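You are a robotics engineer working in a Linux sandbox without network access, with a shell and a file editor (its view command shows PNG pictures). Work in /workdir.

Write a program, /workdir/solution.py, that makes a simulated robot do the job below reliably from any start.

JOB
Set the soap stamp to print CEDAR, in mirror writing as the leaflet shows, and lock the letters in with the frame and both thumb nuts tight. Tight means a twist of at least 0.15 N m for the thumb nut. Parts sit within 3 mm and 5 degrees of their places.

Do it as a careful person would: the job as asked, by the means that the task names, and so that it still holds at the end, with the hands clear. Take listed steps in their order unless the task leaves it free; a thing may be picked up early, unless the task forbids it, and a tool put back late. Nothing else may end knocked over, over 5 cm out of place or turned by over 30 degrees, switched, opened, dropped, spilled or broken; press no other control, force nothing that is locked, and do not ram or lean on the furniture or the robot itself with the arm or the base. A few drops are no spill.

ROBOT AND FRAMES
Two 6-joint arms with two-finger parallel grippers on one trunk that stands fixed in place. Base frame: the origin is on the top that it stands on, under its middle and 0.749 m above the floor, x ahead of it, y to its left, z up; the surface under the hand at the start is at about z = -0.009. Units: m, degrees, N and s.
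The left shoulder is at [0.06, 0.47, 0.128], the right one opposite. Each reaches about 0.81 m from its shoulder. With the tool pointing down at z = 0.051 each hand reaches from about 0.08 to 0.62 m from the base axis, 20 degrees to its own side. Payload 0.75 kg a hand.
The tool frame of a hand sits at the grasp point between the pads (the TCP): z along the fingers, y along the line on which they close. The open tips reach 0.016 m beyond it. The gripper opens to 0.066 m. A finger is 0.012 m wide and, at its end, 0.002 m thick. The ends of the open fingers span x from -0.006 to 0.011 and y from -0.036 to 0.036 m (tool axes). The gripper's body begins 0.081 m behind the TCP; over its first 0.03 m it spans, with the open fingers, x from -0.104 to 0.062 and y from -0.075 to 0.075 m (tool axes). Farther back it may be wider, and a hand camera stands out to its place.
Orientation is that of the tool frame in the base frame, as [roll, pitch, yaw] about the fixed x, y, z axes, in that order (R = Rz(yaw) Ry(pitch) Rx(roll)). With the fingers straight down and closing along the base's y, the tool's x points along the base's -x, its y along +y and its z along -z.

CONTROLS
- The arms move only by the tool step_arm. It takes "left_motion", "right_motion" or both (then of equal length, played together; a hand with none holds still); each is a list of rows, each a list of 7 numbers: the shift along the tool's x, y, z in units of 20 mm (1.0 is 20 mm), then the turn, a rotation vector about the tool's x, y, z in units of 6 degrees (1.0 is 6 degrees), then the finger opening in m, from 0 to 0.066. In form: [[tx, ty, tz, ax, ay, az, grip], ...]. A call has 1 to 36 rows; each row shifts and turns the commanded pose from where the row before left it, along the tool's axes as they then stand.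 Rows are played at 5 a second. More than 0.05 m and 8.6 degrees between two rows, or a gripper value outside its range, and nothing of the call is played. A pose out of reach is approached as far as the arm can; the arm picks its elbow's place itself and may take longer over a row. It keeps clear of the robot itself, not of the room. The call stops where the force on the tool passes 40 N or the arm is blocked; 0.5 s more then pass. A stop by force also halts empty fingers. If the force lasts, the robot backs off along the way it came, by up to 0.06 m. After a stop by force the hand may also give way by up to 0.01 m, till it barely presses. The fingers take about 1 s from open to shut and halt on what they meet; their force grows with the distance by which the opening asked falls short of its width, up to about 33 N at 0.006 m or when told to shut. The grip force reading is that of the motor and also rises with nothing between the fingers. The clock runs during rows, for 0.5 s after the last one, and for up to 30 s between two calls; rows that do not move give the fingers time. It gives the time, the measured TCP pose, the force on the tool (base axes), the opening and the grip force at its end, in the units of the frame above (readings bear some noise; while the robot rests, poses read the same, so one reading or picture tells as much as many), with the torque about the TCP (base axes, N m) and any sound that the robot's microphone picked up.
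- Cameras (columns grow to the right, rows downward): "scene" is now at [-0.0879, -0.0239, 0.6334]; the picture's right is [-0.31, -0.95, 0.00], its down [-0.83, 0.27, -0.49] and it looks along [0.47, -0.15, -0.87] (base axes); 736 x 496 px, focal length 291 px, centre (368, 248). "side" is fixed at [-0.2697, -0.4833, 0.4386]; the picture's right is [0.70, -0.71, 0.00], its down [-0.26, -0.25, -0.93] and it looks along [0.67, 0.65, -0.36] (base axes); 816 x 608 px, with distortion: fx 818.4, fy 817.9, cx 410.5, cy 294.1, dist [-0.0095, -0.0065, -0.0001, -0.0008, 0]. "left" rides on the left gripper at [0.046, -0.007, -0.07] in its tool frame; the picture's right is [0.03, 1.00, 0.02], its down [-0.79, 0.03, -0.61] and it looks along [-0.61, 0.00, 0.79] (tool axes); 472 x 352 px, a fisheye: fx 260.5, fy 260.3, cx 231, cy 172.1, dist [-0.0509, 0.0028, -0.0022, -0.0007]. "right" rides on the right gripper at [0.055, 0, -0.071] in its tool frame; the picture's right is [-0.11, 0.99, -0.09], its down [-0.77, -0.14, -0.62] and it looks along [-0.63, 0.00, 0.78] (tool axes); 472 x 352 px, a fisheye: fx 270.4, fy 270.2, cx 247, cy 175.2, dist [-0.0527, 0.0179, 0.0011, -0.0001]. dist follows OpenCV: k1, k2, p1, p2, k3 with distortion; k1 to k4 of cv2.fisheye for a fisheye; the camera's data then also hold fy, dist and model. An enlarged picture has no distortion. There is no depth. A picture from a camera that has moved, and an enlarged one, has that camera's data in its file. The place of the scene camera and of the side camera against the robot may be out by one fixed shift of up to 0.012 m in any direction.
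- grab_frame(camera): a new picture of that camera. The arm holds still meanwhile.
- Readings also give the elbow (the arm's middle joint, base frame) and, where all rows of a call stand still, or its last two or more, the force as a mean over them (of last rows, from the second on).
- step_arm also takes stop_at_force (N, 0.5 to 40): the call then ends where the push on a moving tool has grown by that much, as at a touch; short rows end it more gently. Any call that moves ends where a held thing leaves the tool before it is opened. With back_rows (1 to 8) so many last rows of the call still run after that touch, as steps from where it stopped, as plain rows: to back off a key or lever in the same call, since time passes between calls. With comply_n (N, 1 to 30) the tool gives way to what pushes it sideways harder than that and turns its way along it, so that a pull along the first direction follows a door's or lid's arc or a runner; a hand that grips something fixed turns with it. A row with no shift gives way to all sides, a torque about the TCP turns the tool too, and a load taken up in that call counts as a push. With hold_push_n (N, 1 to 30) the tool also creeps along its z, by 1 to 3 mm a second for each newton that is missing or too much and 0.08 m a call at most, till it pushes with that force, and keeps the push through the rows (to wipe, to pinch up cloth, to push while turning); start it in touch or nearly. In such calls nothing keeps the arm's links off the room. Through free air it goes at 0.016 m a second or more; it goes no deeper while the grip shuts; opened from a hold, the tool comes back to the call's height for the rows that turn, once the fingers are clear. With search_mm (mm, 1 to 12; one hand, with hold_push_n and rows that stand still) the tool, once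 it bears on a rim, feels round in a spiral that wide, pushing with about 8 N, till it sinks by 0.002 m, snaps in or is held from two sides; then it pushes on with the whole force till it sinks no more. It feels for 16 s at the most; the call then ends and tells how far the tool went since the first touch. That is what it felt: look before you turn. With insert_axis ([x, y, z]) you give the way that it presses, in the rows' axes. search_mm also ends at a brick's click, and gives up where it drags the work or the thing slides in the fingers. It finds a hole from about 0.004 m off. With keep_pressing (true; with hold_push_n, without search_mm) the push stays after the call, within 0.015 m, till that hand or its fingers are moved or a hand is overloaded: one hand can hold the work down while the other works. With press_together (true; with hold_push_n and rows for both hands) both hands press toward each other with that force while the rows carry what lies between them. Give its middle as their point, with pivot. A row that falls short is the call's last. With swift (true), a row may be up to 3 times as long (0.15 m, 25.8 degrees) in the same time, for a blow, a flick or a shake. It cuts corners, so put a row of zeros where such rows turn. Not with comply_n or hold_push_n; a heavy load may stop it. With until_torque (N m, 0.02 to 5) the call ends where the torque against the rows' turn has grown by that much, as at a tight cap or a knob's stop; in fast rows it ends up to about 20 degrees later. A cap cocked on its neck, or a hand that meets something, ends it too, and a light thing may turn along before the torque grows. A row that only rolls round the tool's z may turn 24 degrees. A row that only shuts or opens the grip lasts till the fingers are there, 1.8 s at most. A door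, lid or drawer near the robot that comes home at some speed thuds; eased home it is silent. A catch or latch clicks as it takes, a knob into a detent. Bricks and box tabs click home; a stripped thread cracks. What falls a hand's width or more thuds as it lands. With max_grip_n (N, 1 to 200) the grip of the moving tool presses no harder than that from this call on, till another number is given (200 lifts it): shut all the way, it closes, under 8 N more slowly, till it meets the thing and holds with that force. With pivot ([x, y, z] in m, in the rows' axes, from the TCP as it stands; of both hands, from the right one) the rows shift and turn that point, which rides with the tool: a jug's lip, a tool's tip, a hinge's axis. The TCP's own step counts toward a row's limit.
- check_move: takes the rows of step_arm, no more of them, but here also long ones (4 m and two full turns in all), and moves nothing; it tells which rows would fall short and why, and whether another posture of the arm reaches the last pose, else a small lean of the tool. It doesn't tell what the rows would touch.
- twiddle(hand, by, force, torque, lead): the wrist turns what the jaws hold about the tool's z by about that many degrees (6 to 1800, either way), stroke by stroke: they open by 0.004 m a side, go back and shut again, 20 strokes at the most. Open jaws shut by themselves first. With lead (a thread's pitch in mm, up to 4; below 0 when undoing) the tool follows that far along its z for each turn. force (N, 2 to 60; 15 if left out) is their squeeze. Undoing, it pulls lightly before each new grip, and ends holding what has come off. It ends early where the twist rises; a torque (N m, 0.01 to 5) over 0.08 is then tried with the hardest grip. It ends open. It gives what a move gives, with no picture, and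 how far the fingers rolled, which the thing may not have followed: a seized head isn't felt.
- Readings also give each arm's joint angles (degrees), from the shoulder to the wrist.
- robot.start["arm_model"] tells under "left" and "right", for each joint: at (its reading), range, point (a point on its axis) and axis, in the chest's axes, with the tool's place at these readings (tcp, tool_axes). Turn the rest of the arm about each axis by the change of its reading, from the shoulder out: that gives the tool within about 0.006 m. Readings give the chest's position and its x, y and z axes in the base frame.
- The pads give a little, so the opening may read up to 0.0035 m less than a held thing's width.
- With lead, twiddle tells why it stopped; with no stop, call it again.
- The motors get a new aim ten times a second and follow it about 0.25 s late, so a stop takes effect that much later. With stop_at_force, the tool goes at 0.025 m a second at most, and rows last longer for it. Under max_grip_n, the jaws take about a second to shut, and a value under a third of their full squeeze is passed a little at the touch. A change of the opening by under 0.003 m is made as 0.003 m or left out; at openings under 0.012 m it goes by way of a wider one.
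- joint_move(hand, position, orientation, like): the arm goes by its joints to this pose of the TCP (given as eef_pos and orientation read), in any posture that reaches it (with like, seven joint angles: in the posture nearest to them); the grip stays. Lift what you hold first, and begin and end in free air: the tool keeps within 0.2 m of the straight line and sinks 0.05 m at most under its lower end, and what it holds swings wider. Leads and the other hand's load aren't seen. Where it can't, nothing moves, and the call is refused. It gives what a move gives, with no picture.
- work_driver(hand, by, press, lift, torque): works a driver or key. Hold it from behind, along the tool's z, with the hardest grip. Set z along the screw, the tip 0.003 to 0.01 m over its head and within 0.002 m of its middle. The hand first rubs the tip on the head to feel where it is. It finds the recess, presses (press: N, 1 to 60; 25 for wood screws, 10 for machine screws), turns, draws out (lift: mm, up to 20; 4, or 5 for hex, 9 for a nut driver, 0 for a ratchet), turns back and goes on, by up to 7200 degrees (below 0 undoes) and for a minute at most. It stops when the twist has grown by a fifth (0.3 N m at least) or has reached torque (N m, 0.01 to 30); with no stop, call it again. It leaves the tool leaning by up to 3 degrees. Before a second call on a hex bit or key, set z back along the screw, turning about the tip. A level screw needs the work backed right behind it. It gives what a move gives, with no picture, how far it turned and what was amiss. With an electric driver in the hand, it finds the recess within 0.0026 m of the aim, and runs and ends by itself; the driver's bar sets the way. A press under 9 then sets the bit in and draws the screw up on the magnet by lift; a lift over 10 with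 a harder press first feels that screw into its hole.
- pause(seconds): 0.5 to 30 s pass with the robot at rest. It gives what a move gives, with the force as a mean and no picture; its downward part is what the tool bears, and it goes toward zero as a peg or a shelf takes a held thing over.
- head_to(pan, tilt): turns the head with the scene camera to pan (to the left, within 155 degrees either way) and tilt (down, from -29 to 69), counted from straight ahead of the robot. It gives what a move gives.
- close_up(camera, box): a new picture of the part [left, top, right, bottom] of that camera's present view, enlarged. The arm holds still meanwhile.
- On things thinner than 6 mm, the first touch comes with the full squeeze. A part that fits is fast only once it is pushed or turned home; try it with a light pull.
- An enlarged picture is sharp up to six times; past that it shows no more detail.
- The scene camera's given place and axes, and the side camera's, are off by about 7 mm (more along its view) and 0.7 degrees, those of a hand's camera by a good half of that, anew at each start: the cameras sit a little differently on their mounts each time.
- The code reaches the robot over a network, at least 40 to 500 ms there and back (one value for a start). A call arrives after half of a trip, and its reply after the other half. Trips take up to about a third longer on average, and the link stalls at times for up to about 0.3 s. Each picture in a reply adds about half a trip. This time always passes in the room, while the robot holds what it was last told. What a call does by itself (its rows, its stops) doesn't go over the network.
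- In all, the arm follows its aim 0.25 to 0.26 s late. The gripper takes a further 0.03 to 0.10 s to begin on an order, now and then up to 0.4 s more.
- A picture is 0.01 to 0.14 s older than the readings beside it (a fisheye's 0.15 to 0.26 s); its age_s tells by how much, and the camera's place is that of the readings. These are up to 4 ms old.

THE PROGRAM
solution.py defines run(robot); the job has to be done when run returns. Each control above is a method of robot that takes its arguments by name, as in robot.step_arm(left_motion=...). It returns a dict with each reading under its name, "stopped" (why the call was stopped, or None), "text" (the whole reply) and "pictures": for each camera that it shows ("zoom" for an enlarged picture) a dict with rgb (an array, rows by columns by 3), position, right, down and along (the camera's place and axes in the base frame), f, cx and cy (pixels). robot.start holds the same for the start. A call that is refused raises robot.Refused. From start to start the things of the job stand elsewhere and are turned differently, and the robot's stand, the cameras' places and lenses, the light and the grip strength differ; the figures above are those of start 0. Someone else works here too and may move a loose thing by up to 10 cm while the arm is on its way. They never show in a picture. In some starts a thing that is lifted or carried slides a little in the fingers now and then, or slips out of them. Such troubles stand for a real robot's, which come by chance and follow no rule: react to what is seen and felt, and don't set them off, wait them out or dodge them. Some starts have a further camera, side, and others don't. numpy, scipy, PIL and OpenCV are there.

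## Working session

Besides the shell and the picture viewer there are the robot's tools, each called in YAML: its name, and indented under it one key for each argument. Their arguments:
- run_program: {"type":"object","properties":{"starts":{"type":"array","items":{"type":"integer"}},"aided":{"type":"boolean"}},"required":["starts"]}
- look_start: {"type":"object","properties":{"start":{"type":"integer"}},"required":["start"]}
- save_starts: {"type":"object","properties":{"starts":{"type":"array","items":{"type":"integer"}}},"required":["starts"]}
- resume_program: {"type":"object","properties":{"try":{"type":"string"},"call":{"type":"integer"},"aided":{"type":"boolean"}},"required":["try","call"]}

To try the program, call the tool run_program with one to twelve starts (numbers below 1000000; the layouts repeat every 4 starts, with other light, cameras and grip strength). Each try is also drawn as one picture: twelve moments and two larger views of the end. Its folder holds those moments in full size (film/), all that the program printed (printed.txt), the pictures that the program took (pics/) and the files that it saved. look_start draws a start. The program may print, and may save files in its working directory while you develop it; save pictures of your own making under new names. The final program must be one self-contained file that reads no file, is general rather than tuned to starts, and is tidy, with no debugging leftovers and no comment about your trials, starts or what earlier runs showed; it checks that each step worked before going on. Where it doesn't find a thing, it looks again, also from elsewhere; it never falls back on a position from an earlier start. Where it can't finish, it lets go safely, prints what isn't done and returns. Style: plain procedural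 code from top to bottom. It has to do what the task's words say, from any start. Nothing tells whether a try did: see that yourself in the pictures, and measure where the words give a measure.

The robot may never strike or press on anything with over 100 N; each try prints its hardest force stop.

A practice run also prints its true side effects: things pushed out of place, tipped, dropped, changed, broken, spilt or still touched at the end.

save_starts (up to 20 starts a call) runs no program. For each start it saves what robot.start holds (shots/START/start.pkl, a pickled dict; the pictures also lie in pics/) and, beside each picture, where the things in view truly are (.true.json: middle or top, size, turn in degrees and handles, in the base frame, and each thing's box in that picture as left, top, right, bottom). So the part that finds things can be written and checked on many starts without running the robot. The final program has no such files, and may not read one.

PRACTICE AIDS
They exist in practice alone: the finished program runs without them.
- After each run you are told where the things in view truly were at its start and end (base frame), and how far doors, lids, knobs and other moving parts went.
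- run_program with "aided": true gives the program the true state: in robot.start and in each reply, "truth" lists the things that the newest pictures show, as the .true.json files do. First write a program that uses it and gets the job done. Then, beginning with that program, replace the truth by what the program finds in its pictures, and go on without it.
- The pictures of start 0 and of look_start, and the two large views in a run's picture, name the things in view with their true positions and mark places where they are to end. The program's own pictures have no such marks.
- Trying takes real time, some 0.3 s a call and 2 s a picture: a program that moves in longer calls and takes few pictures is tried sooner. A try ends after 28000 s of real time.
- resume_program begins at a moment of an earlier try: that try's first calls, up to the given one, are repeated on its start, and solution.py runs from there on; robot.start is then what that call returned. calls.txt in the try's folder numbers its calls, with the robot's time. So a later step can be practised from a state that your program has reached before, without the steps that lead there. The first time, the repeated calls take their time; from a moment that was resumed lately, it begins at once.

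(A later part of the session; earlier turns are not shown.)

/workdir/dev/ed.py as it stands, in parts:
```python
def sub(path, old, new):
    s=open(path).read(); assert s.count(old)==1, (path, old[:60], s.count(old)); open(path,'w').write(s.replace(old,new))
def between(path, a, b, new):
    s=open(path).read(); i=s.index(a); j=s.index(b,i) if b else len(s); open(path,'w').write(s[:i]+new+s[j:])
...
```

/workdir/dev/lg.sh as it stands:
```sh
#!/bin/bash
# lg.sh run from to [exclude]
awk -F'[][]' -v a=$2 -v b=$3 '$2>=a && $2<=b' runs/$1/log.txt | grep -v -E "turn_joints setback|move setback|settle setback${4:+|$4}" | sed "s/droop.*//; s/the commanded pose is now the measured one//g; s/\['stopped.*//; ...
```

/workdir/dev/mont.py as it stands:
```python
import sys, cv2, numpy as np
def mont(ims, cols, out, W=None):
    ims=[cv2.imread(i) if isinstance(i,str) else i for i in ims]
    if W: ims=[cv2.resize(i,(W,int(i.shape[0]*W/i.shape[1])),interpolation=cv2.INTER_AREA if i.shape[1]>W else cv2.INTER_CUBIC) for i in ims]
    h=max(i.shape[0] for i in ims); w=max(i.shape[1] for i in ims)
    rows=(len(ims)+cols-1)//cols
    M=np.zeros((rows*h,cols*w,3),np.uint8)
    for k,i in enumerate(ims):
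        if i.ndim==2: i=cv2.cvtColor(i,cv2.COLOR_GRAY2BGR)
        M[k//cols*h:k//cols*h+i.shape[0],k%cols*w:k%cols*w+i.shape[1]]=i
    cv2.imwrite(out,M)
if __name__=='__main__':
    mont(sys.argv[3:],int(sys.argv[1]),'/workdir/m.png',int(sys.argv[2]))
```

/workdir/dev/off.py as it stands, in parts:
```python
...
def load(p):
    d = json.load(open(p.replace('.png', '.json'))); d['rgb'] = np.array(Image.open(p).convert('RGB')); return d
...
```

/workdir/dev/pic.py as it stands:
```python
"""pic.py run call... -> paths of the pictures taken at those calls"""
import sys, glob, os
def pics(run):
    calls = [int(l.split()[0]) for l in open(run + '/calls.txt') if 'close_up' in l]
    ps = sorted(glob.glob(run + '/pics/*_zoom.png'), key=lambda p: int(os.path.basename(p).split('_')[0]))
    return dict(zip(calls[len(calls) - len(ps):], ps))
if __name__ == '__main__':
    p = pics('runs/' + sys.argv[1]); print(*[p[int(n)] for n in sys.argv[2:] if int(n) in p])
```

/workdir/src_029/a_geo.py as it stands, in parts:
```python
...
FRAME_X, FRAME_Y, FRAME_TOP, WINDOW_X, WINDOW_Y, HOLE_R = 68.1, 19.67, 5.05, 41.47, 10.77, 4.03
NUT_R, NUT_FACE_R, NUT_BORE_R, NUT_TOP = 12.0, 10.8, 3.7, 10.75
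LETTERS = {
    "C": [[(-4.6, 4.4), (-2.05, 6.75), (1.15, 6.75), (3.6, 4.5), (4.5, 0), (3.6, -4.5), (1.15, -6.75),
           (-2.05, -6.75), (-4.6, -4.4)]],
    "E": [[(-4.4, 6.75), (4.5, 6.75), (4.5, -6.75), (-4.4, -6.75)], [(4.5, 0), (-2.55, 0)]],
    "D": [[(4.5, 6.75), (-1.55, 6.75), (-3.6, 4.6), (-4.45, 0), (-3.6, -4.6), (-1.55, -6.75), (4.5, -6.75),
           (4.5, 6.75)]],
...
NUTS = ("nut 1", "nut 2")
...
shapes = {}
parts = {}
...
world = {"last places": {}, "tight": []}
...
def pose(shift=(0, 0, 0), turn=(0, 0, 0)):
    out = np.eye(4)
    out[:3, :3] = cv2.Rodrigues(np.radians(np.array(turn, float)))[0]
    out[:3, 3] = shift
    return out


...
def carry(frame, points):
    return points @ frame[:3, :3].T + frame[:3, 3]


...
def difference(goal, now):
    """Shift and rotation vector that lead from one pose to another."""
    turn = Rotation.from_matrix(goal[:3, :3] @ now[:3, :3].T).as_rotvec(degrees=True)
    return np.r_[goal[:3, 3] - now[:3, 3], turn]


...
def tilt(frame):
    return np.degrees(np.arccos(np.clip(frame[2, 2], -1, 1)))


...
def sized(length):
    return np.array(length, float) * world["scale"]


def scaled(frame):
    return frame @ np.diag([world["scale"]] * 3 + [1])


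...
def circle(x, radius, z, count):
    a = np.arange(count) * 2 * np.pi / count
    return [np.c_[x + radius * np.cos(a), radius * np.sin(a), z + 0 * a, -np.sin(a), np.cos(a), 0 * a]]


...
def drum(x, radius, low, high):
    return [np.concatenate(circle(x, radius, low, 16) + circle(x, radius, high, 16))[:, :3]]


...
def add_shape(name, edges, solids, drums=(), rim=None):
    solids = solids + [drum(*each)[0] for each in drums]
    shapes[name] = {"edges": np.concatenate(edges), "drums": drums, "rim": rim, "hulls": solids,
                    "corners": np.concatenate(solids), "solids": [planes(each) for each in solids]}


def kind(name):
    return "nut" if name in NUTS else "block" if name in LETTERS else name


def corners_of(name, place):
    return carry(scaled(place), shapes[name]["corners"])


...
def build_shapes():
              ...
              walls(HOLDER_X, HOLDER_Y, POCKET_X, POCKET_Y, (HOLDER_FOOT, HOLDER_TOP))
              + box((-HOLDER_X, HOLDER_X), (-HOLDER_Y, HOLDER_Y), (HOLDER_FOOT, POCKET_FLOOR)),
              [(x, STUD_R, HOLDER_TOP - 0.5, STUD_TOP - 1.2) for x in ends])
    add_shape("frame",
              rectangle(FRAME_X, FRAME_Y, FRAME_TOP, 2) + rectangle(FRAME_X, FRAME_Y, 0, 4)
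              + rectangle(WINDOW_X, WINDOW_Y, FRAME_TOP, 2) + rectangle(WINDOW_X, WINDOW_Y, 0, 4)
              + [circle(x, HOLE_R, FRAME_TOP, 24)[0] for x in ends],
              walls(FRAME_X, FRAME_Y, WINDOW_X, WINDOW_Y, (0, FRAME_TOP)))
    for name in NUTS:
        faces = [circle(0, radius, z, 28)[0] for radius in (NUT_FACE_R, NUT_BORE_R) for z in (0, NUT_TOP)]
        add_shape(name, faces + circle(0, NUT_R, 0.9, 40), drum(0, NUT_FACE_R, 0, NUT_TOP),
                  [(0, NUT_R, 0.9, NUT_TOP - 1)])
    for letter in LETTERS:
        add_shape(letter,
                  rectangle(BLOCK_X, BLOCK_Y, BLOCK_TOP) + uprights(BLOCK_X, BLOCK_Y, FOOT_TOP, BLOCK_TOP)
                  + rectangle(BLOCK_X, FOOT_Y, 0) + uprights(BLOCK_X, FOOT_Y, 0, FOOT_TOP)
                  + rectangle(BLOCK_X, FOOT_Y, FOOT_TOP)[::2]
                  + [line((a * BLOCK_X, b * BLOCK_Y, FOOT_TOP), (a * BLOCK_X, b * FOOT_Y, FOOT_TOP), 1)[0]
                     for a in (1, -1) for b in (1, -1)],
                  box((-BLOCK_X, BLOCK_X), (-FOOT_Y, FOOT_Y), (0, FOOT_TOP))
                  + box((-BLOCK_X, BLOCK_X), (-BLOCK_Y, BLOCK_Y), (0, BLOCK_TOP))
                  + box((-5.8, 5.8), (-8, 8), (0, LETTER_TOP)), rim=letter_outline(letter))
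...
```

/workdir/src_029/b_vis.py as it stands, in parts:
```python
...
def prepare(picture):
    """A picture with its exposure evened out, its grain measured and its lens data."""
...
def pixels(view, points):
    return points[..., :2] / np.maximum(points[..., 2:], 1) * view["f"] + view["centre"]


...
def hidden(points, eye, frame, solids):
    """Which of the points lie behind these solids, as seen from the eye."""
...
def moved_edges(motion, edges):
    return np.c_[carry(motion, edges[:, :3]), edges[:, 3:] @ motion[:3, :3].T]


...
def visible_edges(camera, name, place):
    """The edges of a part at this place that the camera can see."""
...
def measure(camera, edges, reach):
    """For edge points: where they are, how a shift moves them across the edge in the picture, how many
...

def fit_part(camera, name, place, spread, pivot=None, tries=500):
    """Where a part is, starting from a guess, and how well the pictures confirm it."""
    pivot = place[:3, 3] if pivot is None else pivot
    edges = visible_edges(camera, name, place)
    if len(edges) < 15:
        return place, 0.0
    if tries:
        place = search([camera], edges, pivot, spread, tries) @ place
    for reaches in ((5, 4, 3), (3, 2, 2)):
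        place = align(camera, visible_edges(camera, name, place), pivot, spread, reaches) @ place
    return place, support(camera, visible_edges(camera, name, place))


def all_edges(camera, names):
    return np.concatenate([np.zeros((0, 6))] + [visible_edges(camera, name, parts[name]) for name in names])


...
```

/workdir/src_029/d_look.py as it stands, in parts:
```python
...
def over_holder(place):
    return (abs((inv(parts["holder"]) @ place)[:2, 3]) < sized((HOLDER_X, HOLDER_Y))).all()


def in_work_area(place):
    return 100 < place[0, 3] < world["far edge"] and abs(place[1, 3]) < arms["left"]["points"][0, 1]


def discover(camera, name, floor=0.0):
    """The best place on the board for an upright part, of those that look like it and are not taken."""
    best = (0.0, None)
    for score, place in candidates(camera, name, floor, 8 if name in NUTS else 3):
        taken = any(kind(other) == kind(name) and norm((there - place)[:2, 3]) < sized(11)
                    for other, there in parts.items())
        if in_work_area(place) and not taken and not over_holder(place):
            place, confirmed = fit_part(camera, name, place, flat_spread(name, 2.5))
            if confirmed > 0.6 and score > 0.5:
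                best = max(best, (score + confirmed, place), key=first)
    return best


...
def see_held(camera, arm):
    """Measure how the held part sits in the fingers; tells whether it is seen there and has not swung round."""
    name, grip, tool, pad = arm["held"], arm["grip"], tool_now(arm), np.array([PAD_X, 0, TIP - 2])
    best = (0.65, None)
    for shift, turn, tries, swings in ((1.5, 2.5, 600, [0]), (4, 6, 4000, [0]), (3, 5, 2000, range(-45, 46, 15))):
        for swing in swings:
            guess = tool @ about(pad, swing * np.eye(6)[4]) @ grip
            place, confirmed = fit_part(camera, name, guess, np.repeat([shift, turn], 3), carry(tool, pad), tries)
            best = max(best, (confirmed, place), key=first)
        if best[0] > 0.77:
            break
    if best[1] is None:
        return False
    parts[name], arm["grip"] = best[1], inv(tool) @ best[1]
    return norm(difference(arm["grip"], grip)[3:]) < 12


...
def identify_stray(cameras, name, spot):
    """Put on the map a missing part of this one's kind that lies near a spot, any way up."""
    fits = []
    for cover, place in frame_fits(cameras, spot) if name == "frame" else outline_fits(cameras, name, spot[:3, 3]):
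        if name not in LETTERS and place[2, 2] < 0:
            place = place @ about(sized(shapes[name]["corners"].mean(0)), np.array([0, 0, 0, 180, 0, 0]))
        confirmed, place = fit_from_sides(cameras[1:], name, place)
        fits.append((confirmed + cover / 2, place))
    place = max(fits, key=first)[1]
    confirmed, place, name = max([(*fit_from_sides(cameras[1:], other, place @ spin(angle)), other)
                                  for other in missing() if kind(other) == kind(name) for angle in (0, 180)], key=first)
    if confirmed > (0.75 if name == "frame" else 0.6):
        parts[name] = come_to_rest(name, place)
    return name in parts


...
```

```bash
cd /workdir && dev/lg.sh 029_start81 1085 1118 "stamp|refit|inspect|move|settle|grip|look" | cut -c1-200; d=runs/029_start79; python3 dev/mont.py 3 600 $d/v0337.jpg $(python3 dev/pic.py 029_start79 331 332) runs/029_start78/v0445.jpg runs/029_start80/v0349.jpg runs/029_start76/v0638.jpg
```

```text
[1099] discover nut 2 0.0
[1099] UPRIGHT nut 2 None
[1099] PATCHES nut 2 [(0.55, array([247., 242., 15.])), (0.45, array([575., 140., 15.])), (0.38, array([575., 364., 15.])), (0.33, array([561., -25., 15.]))]
[1107] STRAY nut 2 False [] [] supports [0.51, 0.6, 0.6, 0.58] 4
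[1115] STRAY nut 2 True ['nut 2'] [(array([236.43, 119.91, 26.1 ]), array([-0.14, -0.02, 0.99]), np.float64(24.6))] supports [0.58, 0.69, 0.82, 0.83] 4
[1115] SEEK 20 missing []
[1115] CHECKPOINT 1115 2183
[1115] PLAN nut 2 left goals 2 w 24.5 from [236.43 119.91 26.1 ] tilt 8 head 112 lean 8 to [234.14 232.21 32.96] tilt 0 head 118 lean 0
[1117] sight nut 2 0.8 [236.2 120.34 26.34 -7.04 0.11 110.61]
```

View /workdir/m.png

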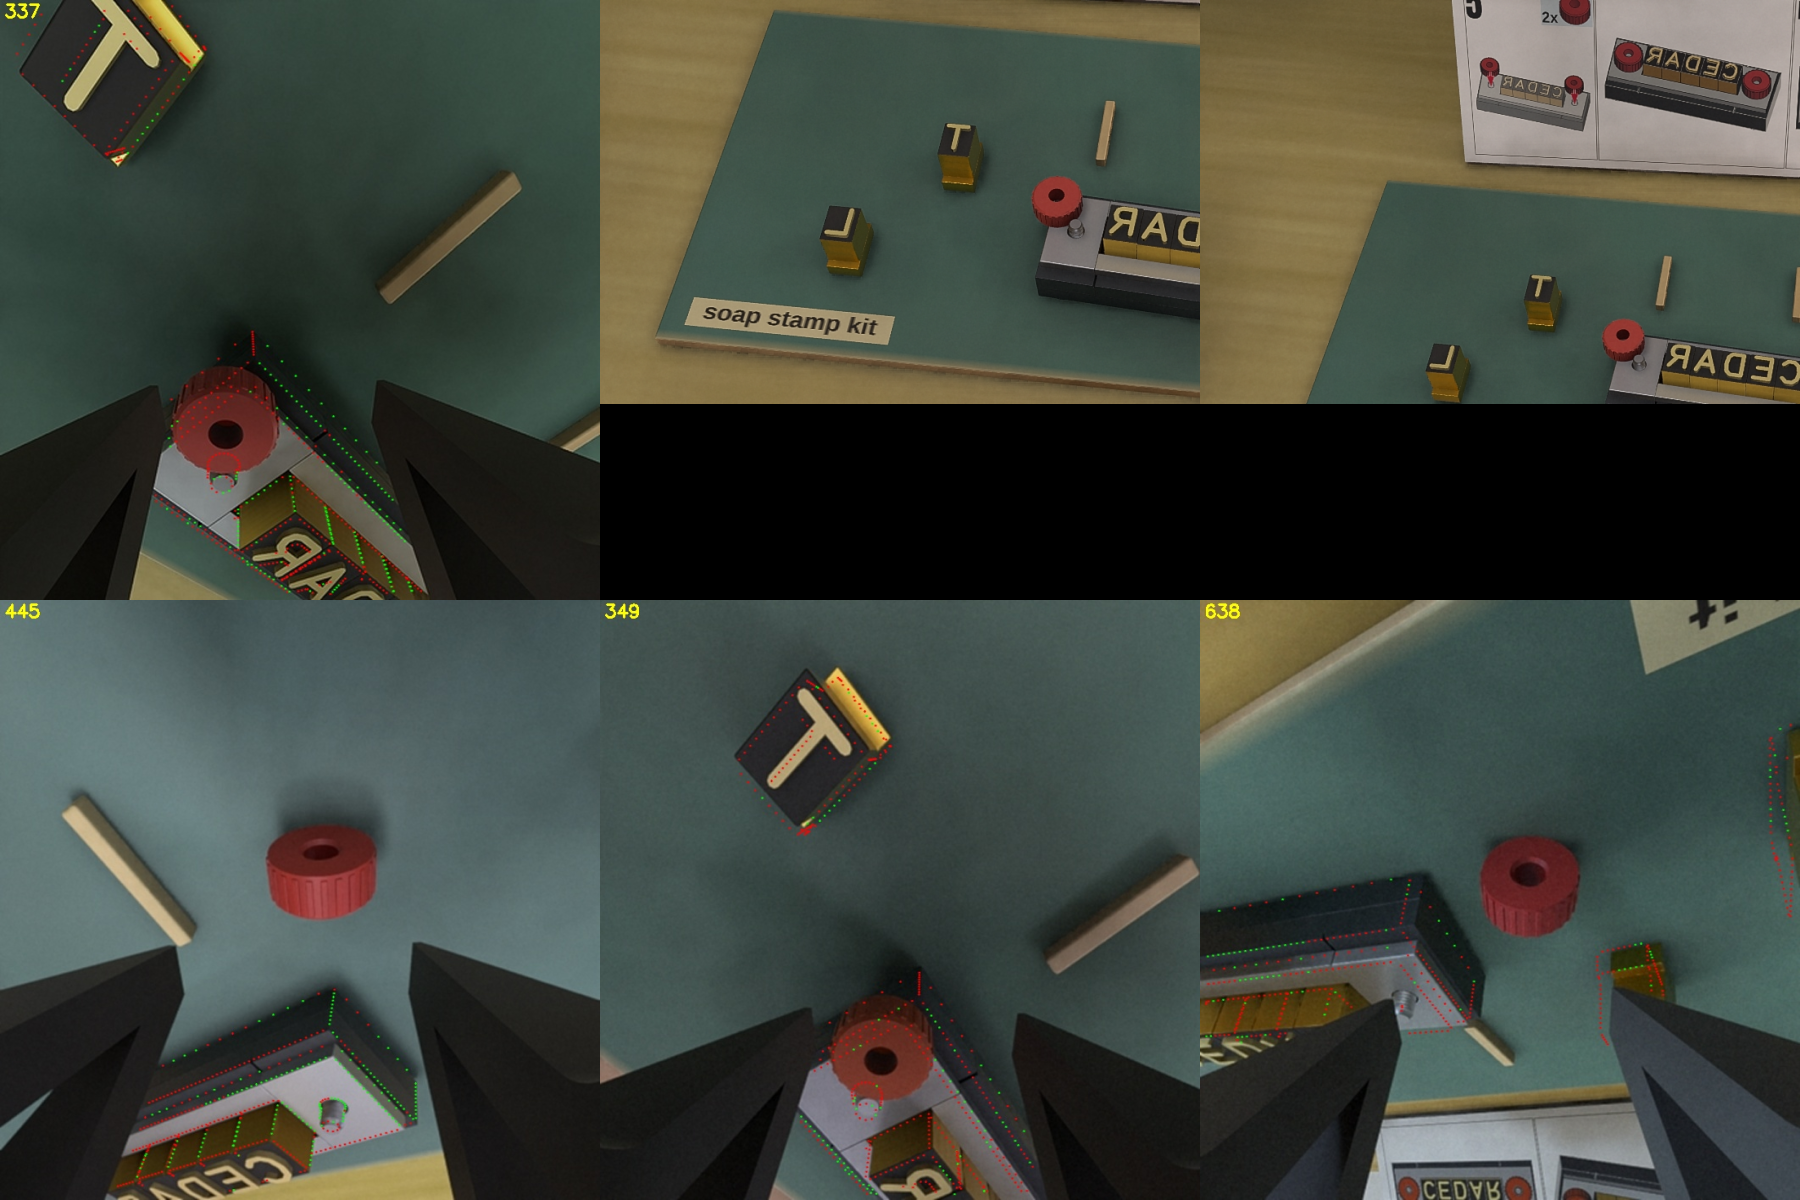

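```bash
cd /workdir && cat dev/t5.py; cat dev/ed.py; sed -n '/^def measure/,/^def align/p' src/b_vis.py; for r in 74 75 76 77 78 80 81; do grep -H "STRAY nut" runs/029_start$r/log.txt | sed 's/runs.029_start//; s/.log.txt//; s/array//g; s/np.float64//; s/  */ /g' | cut -c1-150 | head -7; done
```

```text
"""Offline: find the dropped part and plan its rescue."""
exec(open('/workdir/dev/off.py').read())
for f in sys.argv[2:]:
    cams, name, spot, p, w = pickle.load(open(f, 'rb'))
    if kind(name) != sys.argv[1]: continue
    if spot.shape != (4, 4): spot = pose(spot)
    st = sorted(glob.glob(f.split('stray')[0] + 'state_*.pkl'))[0]
    arms.update(pickle.load(open(st, 'rb'))[1])
    for a in arms.values(): a['held'] = None
    parts.clear(); parts.update(p); world.update(w)
    for c in cams: c['views'] = [prepare(v) for v in c['views']]
    t = time.process_time()
    cache = f.replace('stray', 'found')
    try: parts.update(pickle.load(open(cache, 'rb')))
    except FileNotFoundError:
        identify_stray(cams, name, spot); pickle.dump(parts, open(cache, 'wb'))
    pl = parts[name]
    print(f[9:17], pl[:3, 3], round(tilt(pl)), round(lowest(name, pl), 1), round(time.process_time() - t), end=' ')
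    goals = [] if name in LETTERS and tilt(pl) > 5 else goals_of(name)
    ways = ways_to(name, goals) if goals else []
    cost, arm, hold, a, b = min(ways or ways_aside(name), key=first); g = hold['grip']
    pts = carry(a @ inv(g), hand_points(hold['width'] + 9))
    print('direct' if ways else 'aside', round(cost, 1), arm['hand'], 'w', round(float(hold['width'])), 'room', round(float(clearance(pts, name)), 1), 'low', round(pts[:, 2].min(), 1), *[x for p in (a, b) for x in (p[:3, 3].round(), 'tilt', round(tilt(p)), 'lean', round(180 - tilt(p @ inv(g))))], flush=True)
def sub(path, old, new):
    s=open(path).read(); assert s.count(old)==1, (path, old[:60], s.count(old)); open(path,'w').write(s.replace(old,new))
def between(path, a, b, new):
    s=open(path).read(); i=s.index(a); j=s.index(b,i) if b else len(s); open(path,'w').write(s[:i]+new+s[j:])
A,B,C,D,E,F=['src/'+n+'.py' for n in 'a_geo b_vis c_arm d_look e_plan f_job'.split()]
def measure(camera, edges, reach):
    """For edge points: where they are, how a shift moves them across the edge in the picture, how many
    pixels off the picture's edge lies, and how clear that edge is."""
    to_camera, rows = inv(camera["pose"]), [np.zeros((0, 8))]
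    for view in camera["views"]:
        spots, across = normals(view, to_camera, edges)
        keep = inside(view, spots)
        if not keep.any():
            continue
        spots, across, points = spots[keep], across[keep], edges[keep, :3]
        steps = np.arange(-reach - 1, reach + 1.1, 0.5)
        grid = (spots[:, None, None] + across[:, None, None] * steps[:, None, None]
                + (across[:, ::-1] * [-1, 1])[:, None, None] * np.arange(-2, 3)[:, None])
        strip = cv2.remap(view["image"], grid.reshape(len(spots), -1, 2).astype(np.float32), None,
                          cv2.INTER_CUBIC, borderMode=cv2.BORDER_REPLICATE).reshape(len(spots), -1, 5, 3)
        slope = norm((strip[:, 2:] - strip[:, :-2]).mean(2), axis=2)
        askew = norm(strip[:, 1:-1, 4] - strip[:, 1:-1, 0], axis=2) / 4
        clear = np.clip((slope - 1.5 * askew) / view["grain"] / 2 - 0.5, 0, 1)
        peak = (slope[:, 1:-1] >= slope[:, 2:]) & (slope[:, 1:-1] > slope[:, :-2])
        merit = peak * (clear * slope ** 0.4)[:, 1:-1] * np.exp(-(steps[2:-2] / reach) ** 2)
        row, at = np.arange(len(spots)), merit.argmax(1) + 1
        before, top, after = slope[row, at - 1], slope[row, at], slope[row, at + 1]
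        offset = steps[at + 1] + np.clip((before - after) / np.minimum(before - 2 * top + after, -1e-6), -1, 1) / 4
        local = carry(to_camera, points)
        rate = np.c_[across, -(across * local[:, :2]).sum(1) / local[:, 2]] * view["f"] / local[:, 2:]
        rows.append(np.c_[points, rate @ to_camera[:3, :3], offset, clear[row, at] * (merit.max(1) > 0)])
    rows = np.concatenate(rows)
    return rows[:, :3], rows[:, 3:6], rows[:, 6], rows[:, 7]


def support(camera, edges):
    """The share of these edges that the pictures confirm."""
    _, _, offset, clear = measure(camera, edges, 2)
    return float(np.mean((abs(offset) < 1.2) * (clear > 0.2))) if len(offset) >= 15 else 0.0


def twist_rates(points, rate, pivot):
    return np.c_[rate, np.radians(np.cross(points - pivot, rate))]


def robust_step(rates, offset, clear, so_far, reach):
    """Least squares that discounts stray edges; the unknowns are in units of their expected spread."""
    step = np.zeros(rates.shape[1])
    for width in (0.6, 0.4, 0.25, 0.25, 0.25):
        weight = clear / (1 + ((offset - rates @ step) / max(0.7, width * reach)) ** 2) ** 2
        step = np.linalg.solve(rates.T @ (rates * weight[:, None]) + np.eye(len(step)),
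                               rates.T @ (weight * offset) - so_far)
    return step


def align(camera, edges, pivot, spread, reaches=(5, 4, 3, 2, 2)):
74:[372] STRAY nut 1 True ['nut 1'] [(([221.23, 155.35, 31.93]), ([-0., 0., 1.]), (31.9))] supports [0.93, 0.9, 0.89, 0.91] 5
74:[524] STRAY nut 2 True ['nut 2'] [(([240.27, 18.4 , 35.4 ]), ([-0.15, 0.32, 0.93]), (30.9))] supports [0.91, 0.92, 0.9, 0.92] 6
75:[388] STRAY nut 1 True ['nut 1'] [(([322.7 , 64.34, 35.36]), ([-0.01, -0.38, 0.93]), (30.6))] supports [0.79, 0.77, 0.78, 0.76] 4
75:[538] STRAY nut 2 True ['nut 2'] [(([325.53, -89.47, 14.14]), ([-0.9 , -0.43, 0.05]), (0.1))] supports [0.7, 0.7, 0.69, 0.68] 4
76:[600] STRAY nut 1 True ['nut 1'] [(([298.29, 89.55, 43.58]), ([-0.81, -0.59, 0.04]), (29.7))] supports [0.76, 0.77, 0.77, 0.77] 3
76:[636] STRAY nut 1 True ['nut 1'] [(([284.89, 146.81, 14.5 ]), ([0.97, 0.23, 0.03]), (0.6))] supports [0.78, 0.66, 0.84, 0.84] 4
76:[654] STRAY nut 1 True ['nut 1'] [(([284.84, 146.79, 14.84]), ([0.41, 0.91, 0.02]), (0.8))] supports [0.82, 0.8, 0.83, 0.82] 4
76:[818] STRAY nut 1 True ['nut 1'] [(([291.6 , 90.92, 41.94]), ([0.07, 0.03, 1. ]), (41.0))] supports [0.46, 0.61, 0.58, 0.63] 4
76:[842] STRAY nut 1 True ['nut 1'] [(([291.67, 90.58, 40.75]), ([-0.09, 0.04, 1. ]), (39.6))] supports [0.59, 0.7, 0.64, 0.67] 4
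76:[954] STRAY nut 1 False [] [] supports [0.61, 0.68, 0.51, 0.52] 4
76:[980] STRAY nut 1 True ['nut 1'] [(([288.44, 92.35, 40.72]), ([0.13, 0.04, 0.99]), (39.1))] supports [0.72, 0.63, 0.65, 0.73] 4
77:[403] STRAY nut 1 True ['nut 1'] [(([229.72, 26.19, 2.89]), ([ 0.02, -0.12, 0.99]), (1.5))] supports [0.62, 0.6, 0.64, 0.61] 4
77:[454] STRAY nut 1 True ['nut 1'] [(([239.44, 78.51, 35.61]), ([-0.11, -0. , 0.99]), (34.4))] supports [0.64, 0.63, 0.71, 0.64] 4
78:[443] STRAY nut 1 True ['nut 1'] [(([307.41, -1.3 , 14.95]), ([0.81, 0.59, 0.01]), (1.1))] supports [0.71, 0.71, 0.77, 0.76] 4
78:[462] STRAY nut 1 True ['nut 1'] [(([307.49, -1.31, 14.47]), ([-0.63, -0.78, 0.01]), (0.5))] supports [0.7, 0.7, 0.76, 0.77] 4
78:[545] STRAY nut 1 True ['nut 1'] [(([235.34, 25.95, 40.27]), ([0., 0., 1.]), (40.3))] supports [0.8, 0.78, 0.77, 0.74] 3
78:[704] STRAY nut 2 True ['nut 2'] [(([240.98, 191.54, 14.63]), ([-0.2 , 0.98, 0.01]), (0.9))] supports [0.77, 0.77, 0.78, 0.77] 4
80:[492] STRAY nut 2 True ['nut 2'] [(([248.48, -77.85, 15.57]), ([0.13, 0.99, 0.01]), (1.7))] supports [0.7, 0.67, 0.74, 0.73] 5
81:[351] STRAY nut 1 True ['nut 1'] [(([235.11, 76.08, 33.84]), ([0., 0., 1.]), (33.8))] supports [0.9, 0.92, 0.93, 0.91] 4
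81:[508] STRAY nut 2 True ['nut 2'] [(([251.33, 187. , 34.65]), ([-0. , 0.09, 1. ]), (33.6))] supports [0.71, 0.62, 0.69, 0.52] 4
81:[571] STRAY nut 2 True ['nut 2'] [(([244.81, 210.2 , 36.07]), ([ 0.11, -0.02, 0.99]), (34.9))] supports [0.61, 0.67, 0.6, 0.6] 3
81:[601] STRAY nut 2 True ['nut 2'] [(([242.54, 217.41, 35.08]), ([-0.03, 0.11, 0.99]), (33.9))] supports [0.65, 0.65, 0.71, 0.67] 3
81:[684] STRAY nut 2 True ['nut 2'] [(([238.16, 224.58, 36.22]), ([-0.06, 0.1 , 0.99]), (35.0))] supports [0.68, 0.62, 0.49, 0.6] 4
81:[943] STRAY nut 2 True ['nut 2'] [(([235.96, 226.36, 35.05]), ([-0.05, 0.09, 0.99]), (33.9))] supports [0.62, 0.61, 0.69, 0.67] 4
81:[978] STRAY nut 2 True ['nut 2'] [(([234.77, 231.49, 35.57]), ([ 0.01, -0.11, 0.99]), (34.4))] supports [0.64, 0.61, 0.63, 0.51] 4
```

```bash
cd /workdir && cat dev/off.py; cat > dev/t6.py <<'E'
"""Offline: measure the rims of an upside-down nut."""
exec(open('/workdir/dev/off.py').read())
S = [('77', 403, (229.72, 26.19, 2)), ('77', 454, (239.44, 78.51, 34.5)), ('81', 508, (251.33, 187, 34)), ('76', 842, (291.67, 90.58, 39.7)), ('78', 545, (235.34, 25.95, 39.5)), ('74', 372, (221.23, 155.35, 31.93)), ('81', 351, (235.11, 76.08, 33.84))]
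rims = np.array([[11.6, 10.75], [4.6, 10.75], [3.7, 9.8], [12, 1.2]])
out = []
for it in range(3):
  A, b = [], []
  for r, n, at in S[:5]:
    cams, name, spot, p, w = pickle.load(open(f'runs/029_start{r}/stray_{n}.pkl', 'rb'))
    parts.clear(); parts.update(p); world.update(w)
    for c in cams: c['views'] = [prepare(v) for v in c['views']]
    add_shape(name, [circle(0, R, z, 36)[0] for R, z in rims], [], [(0, NUT_R, 1.3, 9.7)])
    for c in cams[1:]:
        pl, s = fit_part(c, name, pose(at), [1.5, 1.5, 1.0, 0, 0, 0], tries=2000)
        pl2, s2 = fit_part(c, name, pl, [2, 2, 3, 4, 4, 0], tries=2000)
        if it == 2: print(r, n, pl[:3, 3], round(s, 2), difference(pl2, pl), round(s2, 2))
        for k, (R, z) in enumerate(rims):
            e = moved_edges(scaled(pl), circle(0, R, z, 72)[0]); e = e[~hidden(e[:, :3], c['pose'][:3, 3], scaled(pl), shapes[name]['solids'])]
            P, rate, off, cl = measure(c, e, 2)
            rad = (P - pl[:3, 3]) * (1, 1, 0); rad /= norm(rad, axis=1)[:, None]
            a = np.zeros((len(P), 8)); a[:, 2 * k] = (rate * rad).sum(1) * w['scale']; a[:, 2 * k + 1] = rate[:, 2] * w['scale']
            wt = cl / (1 + off ** 2); A.append(a * wt[:, None]); b.append(off * wt)
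    if it == 2:
        c = cams[2]; v = c['views'][0]; pl, s = fit_part(c, name, pose(at), [1.5, 1.5, 1.0, 0, 0, 0], tries=2000)
        u = pixels(v, carry(inv(c['pose']), visible_edges(c, name, pl)[:, :3])); m = u.mean(0).astype(int) - 50
        im = cv2.resize(v['rgb'][m[1]:m[1] + 100, m[0]:m[0] + 100, ::-1], None, fx=4, fy=4, interpolation=cv2.INTER_CUBIC)
        for q in u: cv2.circle(im, tuple(((q - m + .5) * 4).astype(int)), 1, (0, 255, 0), -1)
        out.append(im)
  A, b = np.concatenate(A), np.concatenate(b)
  rims += np.linalg.solve(A.T @ A + np.diag([1, 1e6, 1, 1e6, 1, 1, 1, 1]), A.T @ b).reshape(4, 2); print(rims.ravel())
cv2.imwrite('m.png', np.hstack(out))
E
python3 dev/t6.py
```

```text
import glob, json, time, pickle, sys
from PIL import Image
for f in sorted(glob.glob('/workdir/src/*.py')): exec(compile(open(f).read(), f, 'exec'))
np.set_printoptions(precision=2, suppress=True, linewidth=200)
def load(p):
    d = json.load(open(p.replace('.png', '.json'))); d['rgb'] = np.array(Image.open(p).convert('RGB')); return d
build_shapes()
[11.64 10.75  4.58 10.75  3.74  9.75 11.94  1.38]
[11.66 10.75  4.56 10.75  3.75  9.74 11.91  1.4 ]
77 403 [229.69  26.19   1.45] 0.81 [-0.65 -0.39 -1.03 -1.74  2.3  -0.01] 0.81
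77 403 [229.29  26.51   1.47] 0.86 [ 0.12 -0.06  0.04 -0.48 -0.72 -0.  ] 0.82
77 403 [229.23  26.14   1.37] 0.8 [ 0.36  0.1  -0.35  0.72 -1.72  0.01] 0.79
77 454 [239.9   78.66  33.44] 0.91 [ 0.01  0.11 -0.1   0.83 -0.23  0.02] 0.92
77 454 [239.52  78.76  33.32] 0.96 [ 0.01  0.11  0.08  0.45 -0.02  0.  ] 0.94
77 454 [239.12  78.53  33.72] 0.87 [ 0.12  0.07  0.12  0.54 -0.97 -0.  ] 0.87
81 508 [251.54 187.19  32.83] 0.85 [ 0.04  0.03 -0.02  0.21 -0.27  0.01] 0.86
81 508 [251.31 187.39  32.92] 0.89 [ 0.03 -0.05 -0.04 -0.2  -0.21  0.  ] 0.89
81 508 [251.15 187.    32.57] 0.74 [ 0.11  0.05  0.03  0.29 -0.76  0.  ] 0.75
76 842 [291.97  90.88  38.92] 0.9 [-0.03  0.04 -0.04  0.24  0.12  0.  ] 0.91
76 842 [291.56  91.16  38.89] 0.89 [ 0.03  0.15  0.1   0.55 -0.11  0.  ] 0.89
76 842 [291.31  90.76  38.8 ] 0.85 [ 0.25  0.1   0.43  0.52 -1.99 -0.01] 0.84
78 545 [234.64  25.73  38.36] 0.52 [ 1.3   0.38 -0.32  1.63 -5.91  0.13] 0.65
78 545 [235.31  25.73  37.83] 0.48 [ 0.03  0.67  0.07  6.83 -0.78  0.07] 0.6
78 545 [235.32  25.82  37.99] 0.6 [-0.48 -0.01 -1.28 -0.2   6.8   0.04] 0.65
[11.67 10.75  4.55 10.75  3.75  9.74 11.89  1.42]
```

View /workdir/m.png

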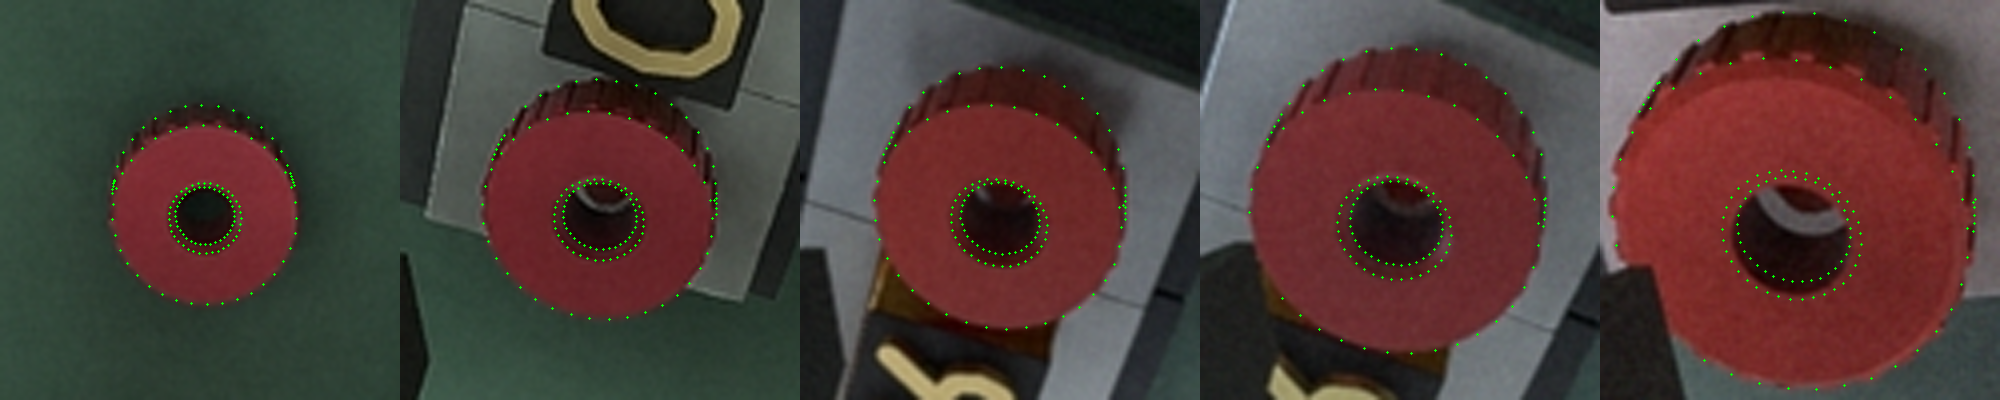

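```bash
cd /workdir && dev/lg.sh 029_start78 495 528 "stamp|refit|inspect|move" | cut -c1-170; python3 - <<'E'
import sys; sys.path.insert(0, 'dev')
from ed import *
sub(A, "NUT_R, NUT_FACE_R, NUT_BORE_R, NUT_TOP = 12.0, 10.8, 3.7, 10.75",
       "NUT_R, NUT_FACE_R, NUT_BASE_R, NUT_BORE_R, NUT_MOUTH_R, NUT_TOP = 12.0, 10.8, 11.67, 3.7, 4.55, 10.75")
between(A, "    for name in NUTS:\n        faces", "    for letter in LETTERS:\n        add_shape(letter,", '''    knurl = [(0, NUT_R, 0.9, NUT_TOP - 1)]
    add_shape("upright nut",
              circle(0, NUT_FACE_R, NUT_TOP, 28) + circle(0, NUT_BORE_R, NUT_TOP, 28) + circle(0, NUT_R, 0.9, 40)
              + circle(0, NUT_MOUTH_R, 0, 28), drum(0, NUT_FACE_R, 0, NUT_TOP), knurl)
    add_shape("upturned nut",
              circle(0, NUT_BASE_R, NUT_TOP, 36) + circle(0, NUT_MOUTH_R, NUT_TOP, 12)
              + circle(0, NUT_BORE_R, NUT_TOP - 1, 28) + circle(0, NUT_R, 1.5, 40) + circle(0, NUT_FACE_R, 0, 28)
              + circle(0, NUT_BORE_R, 0, 28), drum(0, NUT_FACE_R, 0, NUT_TOP - 1), knurl)
    shapes.update(dict.fromkeys(NUTS, shapes["upright nut"]))
''')
sub(B, '''def fit_part(camera, name, place, spread, pivot=None, tries=500):
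    """Where a part is,''', '''def fit_shape(camera, name, place, spread, pivot, tries):
    """Where a part is,''')
sub(B, '''    pivot = place[:3, 3] if pivot is None else pivot
    edges = visible_edges(camera, name, place)
''', '''    edges = visible_edges(camera, name, place)
''')
sub(B, '''def all_edges(camera, names):''', '''def fit_part(camera, name, place, spread, pivot=None, tries=500):
    """Fit a part's shape. A nut's two faces differ, and it takes on the shape that fits better."""
    pivot = place[:3, 3] if pivot is None else pivot
    shape, fit = shapes[name], fit_shape(camera, name, place, spread, pivot, tries)
    if name in NUTS and fit[1] < 0.88:
        shapes[name] = shapes["upturned nut" if shape is shapes["upright nut"] else "upright nut"]
        other = fit_shape(camera, name, place, spread, pivot, tries)
        if other[1] > max(0.6, fit[1] + 0.03):
            return other
        shapes[name] = shape
    return fit


def all_edges(camera, names):''')
sub(D, "place, confirmed = fit_part(camera, name, guess, np.repeat([shift, turn], 3), carry(tool, pad), tries)",
       "place, confirmed = fit_shape(camera, name, guess, np.repeat([shift, turn], 3), carry(tool, pad), tries)")
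sub(D, '''def discover(camera, name, floor=0.0):''', '''def is_taken(name, place):
    """Whether another part of this one's kind is known to be at this place."""
    return any(norm(corners_of(other, there).mean(0) - corners_of(name, place).mean(0)) < sized(9)
               for other, there in parts.items() if other != name and kind(other) == kind(name))


def discover(camera, name, floor=0.0):''')
sub(D, '''        taken = any(kind(other) == kind(name) and norm((there - place)[:2, 3]) < sized(11)
                    for other, there in parts.items())
        if in_work_area(place) and not taken and not over_holder(place):''', '''        if in_work_area(place) and not is_taken(name, place) and not over_holder(place):''')
sub(D, '''    if confirmed > (0.75 if name == "frame" else 0.6):''', '''    if confirmed > (0.75 if name == "frame" else 0.6) and not is_taken(name, place):''')
E
cat > dev/t7.py <<'E'
"""Offline: identify dropped nuts."""
exec(open('/workdir/dev/off.py').read())
_f = fit_from_sides; L = []
def fit_from_sides(*a):
    r = _f(*a); L.append(r[0]); return r
for f in sys.argv[1:]:
    cams, name, spot, p, w = pickle.load(open(f, 'rb'))
    if kind(name) != 'nut': continue
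    parts.clear(); parts.update(p); world.update(w); shapes[name] = shapes['upright nut']
    for c in cams: c['views'] = [prepare(v) for v in c['views']]
    t = time.process_time()
    ok = identify_stray(cams, name, spot)
    print(f[14:], ok and (parts[name][:3, 3], round(tilt(parts[name]))), 'flipped' * (shapes[name] is shapes['upturned nut']), np.array(L[-2:]), round(time.process_time() - t), flush=True)
E
python3 dev/t7.py runs/029_start*/stray*
```

```text
[495] discover nut 1 1.67
[495] UPRIGHT nut 1 [291.35 -22.69 0. 0. 0. 0. ]
[495] SEEK 4 missing []
[495] CHECKPOINT 495 991
[495] PLAN nut 1 right goals 2 w 28.1 from [291.35 -22.69 0. ] tilt 0 head -40 lean 0 to [234.37 25.55 37.81] tilt 0 head -52 lean 0
[497] sight nut 1 0.97 [292.25 -23.78 2.29 0.06 0.05 -40. ]
[498] settle 0 calls 0.34 [ 1. -0. 0.87 -0.06 -0.09 0.03]
[499] sight nut 1 0.92 [292.82 -23.86 3.03 0.26 0.1 -40. ]
[500] settle 0 calls 0.08 [-0.12 0.05 0.43 0.13 0.16 0.05]
[501] settle 1 calls 0.43 [ 0.24 0.04 0.31 -0.07 0.03 0.08]
[502] fingers 0 gap 26.5 17.0
[507] grip True [-0.29 -0.09 -0.81 0.24 -0.26 0.21]
[507] look holder 0.86 trim [ 0.23 0.08 -1.5 0.02 -0.02 -0.24] held 0.83 [62.71 -1.72 57.48 0.28 -0.12 27.08]
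[509] grip True [-0.19 -0.23 -0.58 -0.23 -0.26 -1.62]
[509] look holder 0.88 trim [ 0.03 0.23 -2.31 0.08 -0.11 -0.05] held 0.79 [63.19 1.18 46.13 0.04 0.15 25.42]
[514] settle 5 calls 0.31 [-0.35 0.68 4.81 0.14 0.1 -0.18]
[517] sink 3 0.87 [63.72 0.42 38.18 -0.28 -0.03 26.79] [-6.0, -14.3, 1.4]
[518] roll 53.99999999999997 0.08 -0.26 26.5
[519] grip True [ 0.88 -0.21 -0.45 0.07 -0.41 -2.69]
[519] look holder 0.83 trim [ 0.06 -0.28 -1.98 0.14 0.04 -0.35] held 0.87 [ 64.93 -0.09 38.33 -0.28 -0.16 -28.38]
[523] grip True [ 0.85 -0.2 -0.6 0.12 -0.43 -3.38]
[523] look holder 0.85 trim [ 0.31 -0.36 -1.86 0.07 0.24 -0.31] held 0.91 [ 64.94 0. 38.45 -0.59 -0.15 -29.03]
[525] fingers 38.1 gap 37.8 0.1
[525] HOLDS True [4.2, 9.8, 0.4]
[526] look holder 0.85 trim [ 0.5 -1.44 -1.89 0.05 0.33 -0.25]
[526] nut_gap setback nut 1 is not seen on its stud
[526] do_step setback nut 1 is not seen on its stud
74/stray_372.pkl (array([221.22, 155.37,  31.57]), 0)  [0.92 0.93] 4
74/stray_524.pkl (array([240.26,  18.38,  35.45]), 21)  [0.91 0.92] 4
75/stray_388.pkl (array([322.68,  64.34,  35.37]), 22)  [0.86 0.83] 5
75/stray_538.pkl (array([325.64, -89.84,  14.55]), 86)  [0.68 0.69] 6
76/stray_1014.pkl (array([284.99,  93.99,  38.7 ]), 0) flipped [0.91 0.91] 4
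76/stray_1032.pkl (array([284.97,  93.96,  38.61]), 0) flipped [0.92 0.91] 5
76/stray_1058.pkl (array([285.09,  93.8 ,  38.19]), 0) flipped [0.9  0.91] 5
76/stray_1172.pkl (array([280.89,  95.75,  38.84]), 0) flipped [0.91 0.92] 5
76/stray_1198.pkl (array([280.93,  95.59,  38.37]), 0) flipped [0.88 0.87] 5
76/stray_1206.pkl (array([280.87,  95.63,  38.32]), 0) flipped [0.89 0.89] 5
76/stray_1301.pkl (array([280.38,  96.06,  38.75]), 0) flipped [0.9 0.9] 4
76/stray_1327.pkl (array([280.39,  96.07,  38.38]), 0) flipped [0.87 0.89] 4
76/stray_1411.pkl (array([277.22,  97.44,  38.49]), 0) flipped [0.91 0.92] 5
76/stray_1437.pkl (array([277.19,  97.33,  38.35]), 0) flipped [0.9  0.91] 4
76/stray_1518.pkl (array([272.73,  99.09,  38.76]), 0) flipped [0.92 0.92] 5
76/stray_1544.pkl (array([272.71,  99.03,  38.31]), 0) flipped [0.88 0.9 ] 5
76/stray_1632.pkl (array([270.49,  99.87,  38.59]), 0) flipped [0.89 0.9 ] 5
76/stray_600.pkl (array([298.24,  89.55,  43.07]), 85) flipped [0.72 0.7 ] 5
76/stray_636.pkl (array([284.63, 146.72,  15.66]), 88)  [0.85 0.86] 5
76/stray_654.pkl (array([284.87, 146.74,  15.16]), 88)  [0.83 0.83] 5
76/stray_818.pkl (array([291.63,  90.85,  38.8 ]), 0) flipped [0.9 0.9] 5
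76/stray_842.pkl (array([291.55,  90.7 ,  38.53]), 0) flipped [0.92 0.92] 4
76/stray_954.pkl (array([288.43,  92.42,  38.47]), 0) flipped [0.92 0.89] 5
76/stray_980.pkl (array([288.44,  92.3 ,  38.35]), 0) flipped [0.91 0.89] 4
77/stray_403.pkl (array([229.65,  26.11,   1.05]), 0) flipped [0.9  0.88] 5
77/stray_454.pkl (array([239.41,  78.53,  33.25]), 0) flipped [0.96 0.95] 4
78/stray_443.pkl (array([307.39,  -1.29,  14.87]), 89) flipped [0.73 0.74] 5
78/stray_462.pkl (array([307.49,  -1.29,  14.41]), 89)  [0.72 0.55] 5
78/stray_545.pkl (array([235.3 ,  25.83,  38.96]), 0)  [0.78 0.88] 5
78/stray_704.pkl (array([241.03, 190.95,  14.64]), 87)  [0.7  0.62] 5
80/stray_492.pkl False  [0.6  0.59] 5
81/stray_1068.pkl (array([233.72, 232.08,  32.55]), 0) flipped [0.91 0.91] 5
81/stray_1107.pkl (array([234.19, 232.28,  32.68]), 0) flipped [0.92 0.92] 5
81/stray_1115.pkl False flipped [0.89 0.85] 4
81/stray_351.pkl (array([235.12,  76.09,  33.83]), 0)  [0.9  0.92] 4
81/stray_508.pkl (array([251.35, 187.  ,  32.65]), 0) flipped [0.89 0.89] 5
81/stray_571.pkl (array([244.93, 210.16,  32.98]), 0) flipped [0.89 0.91] 5
81/stray_601.pkl (array([242.58, 217.41,  32.55]), 0) flipped [0.92 0.9 ] 5
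81/stray_684.pkl (array([238.29, 224.56,  32.62]), 0) flipped [0.91 0.91] 4
81/stray_943.pkl (array([235.95, 226.33,  32.73]), 0) flipped [0.92 0.9 ] 5
81/stray_978.pkl (array([234.8 , 231.44,  32.7 ]), 0) flipped [0.92 0.9 ] 4
```

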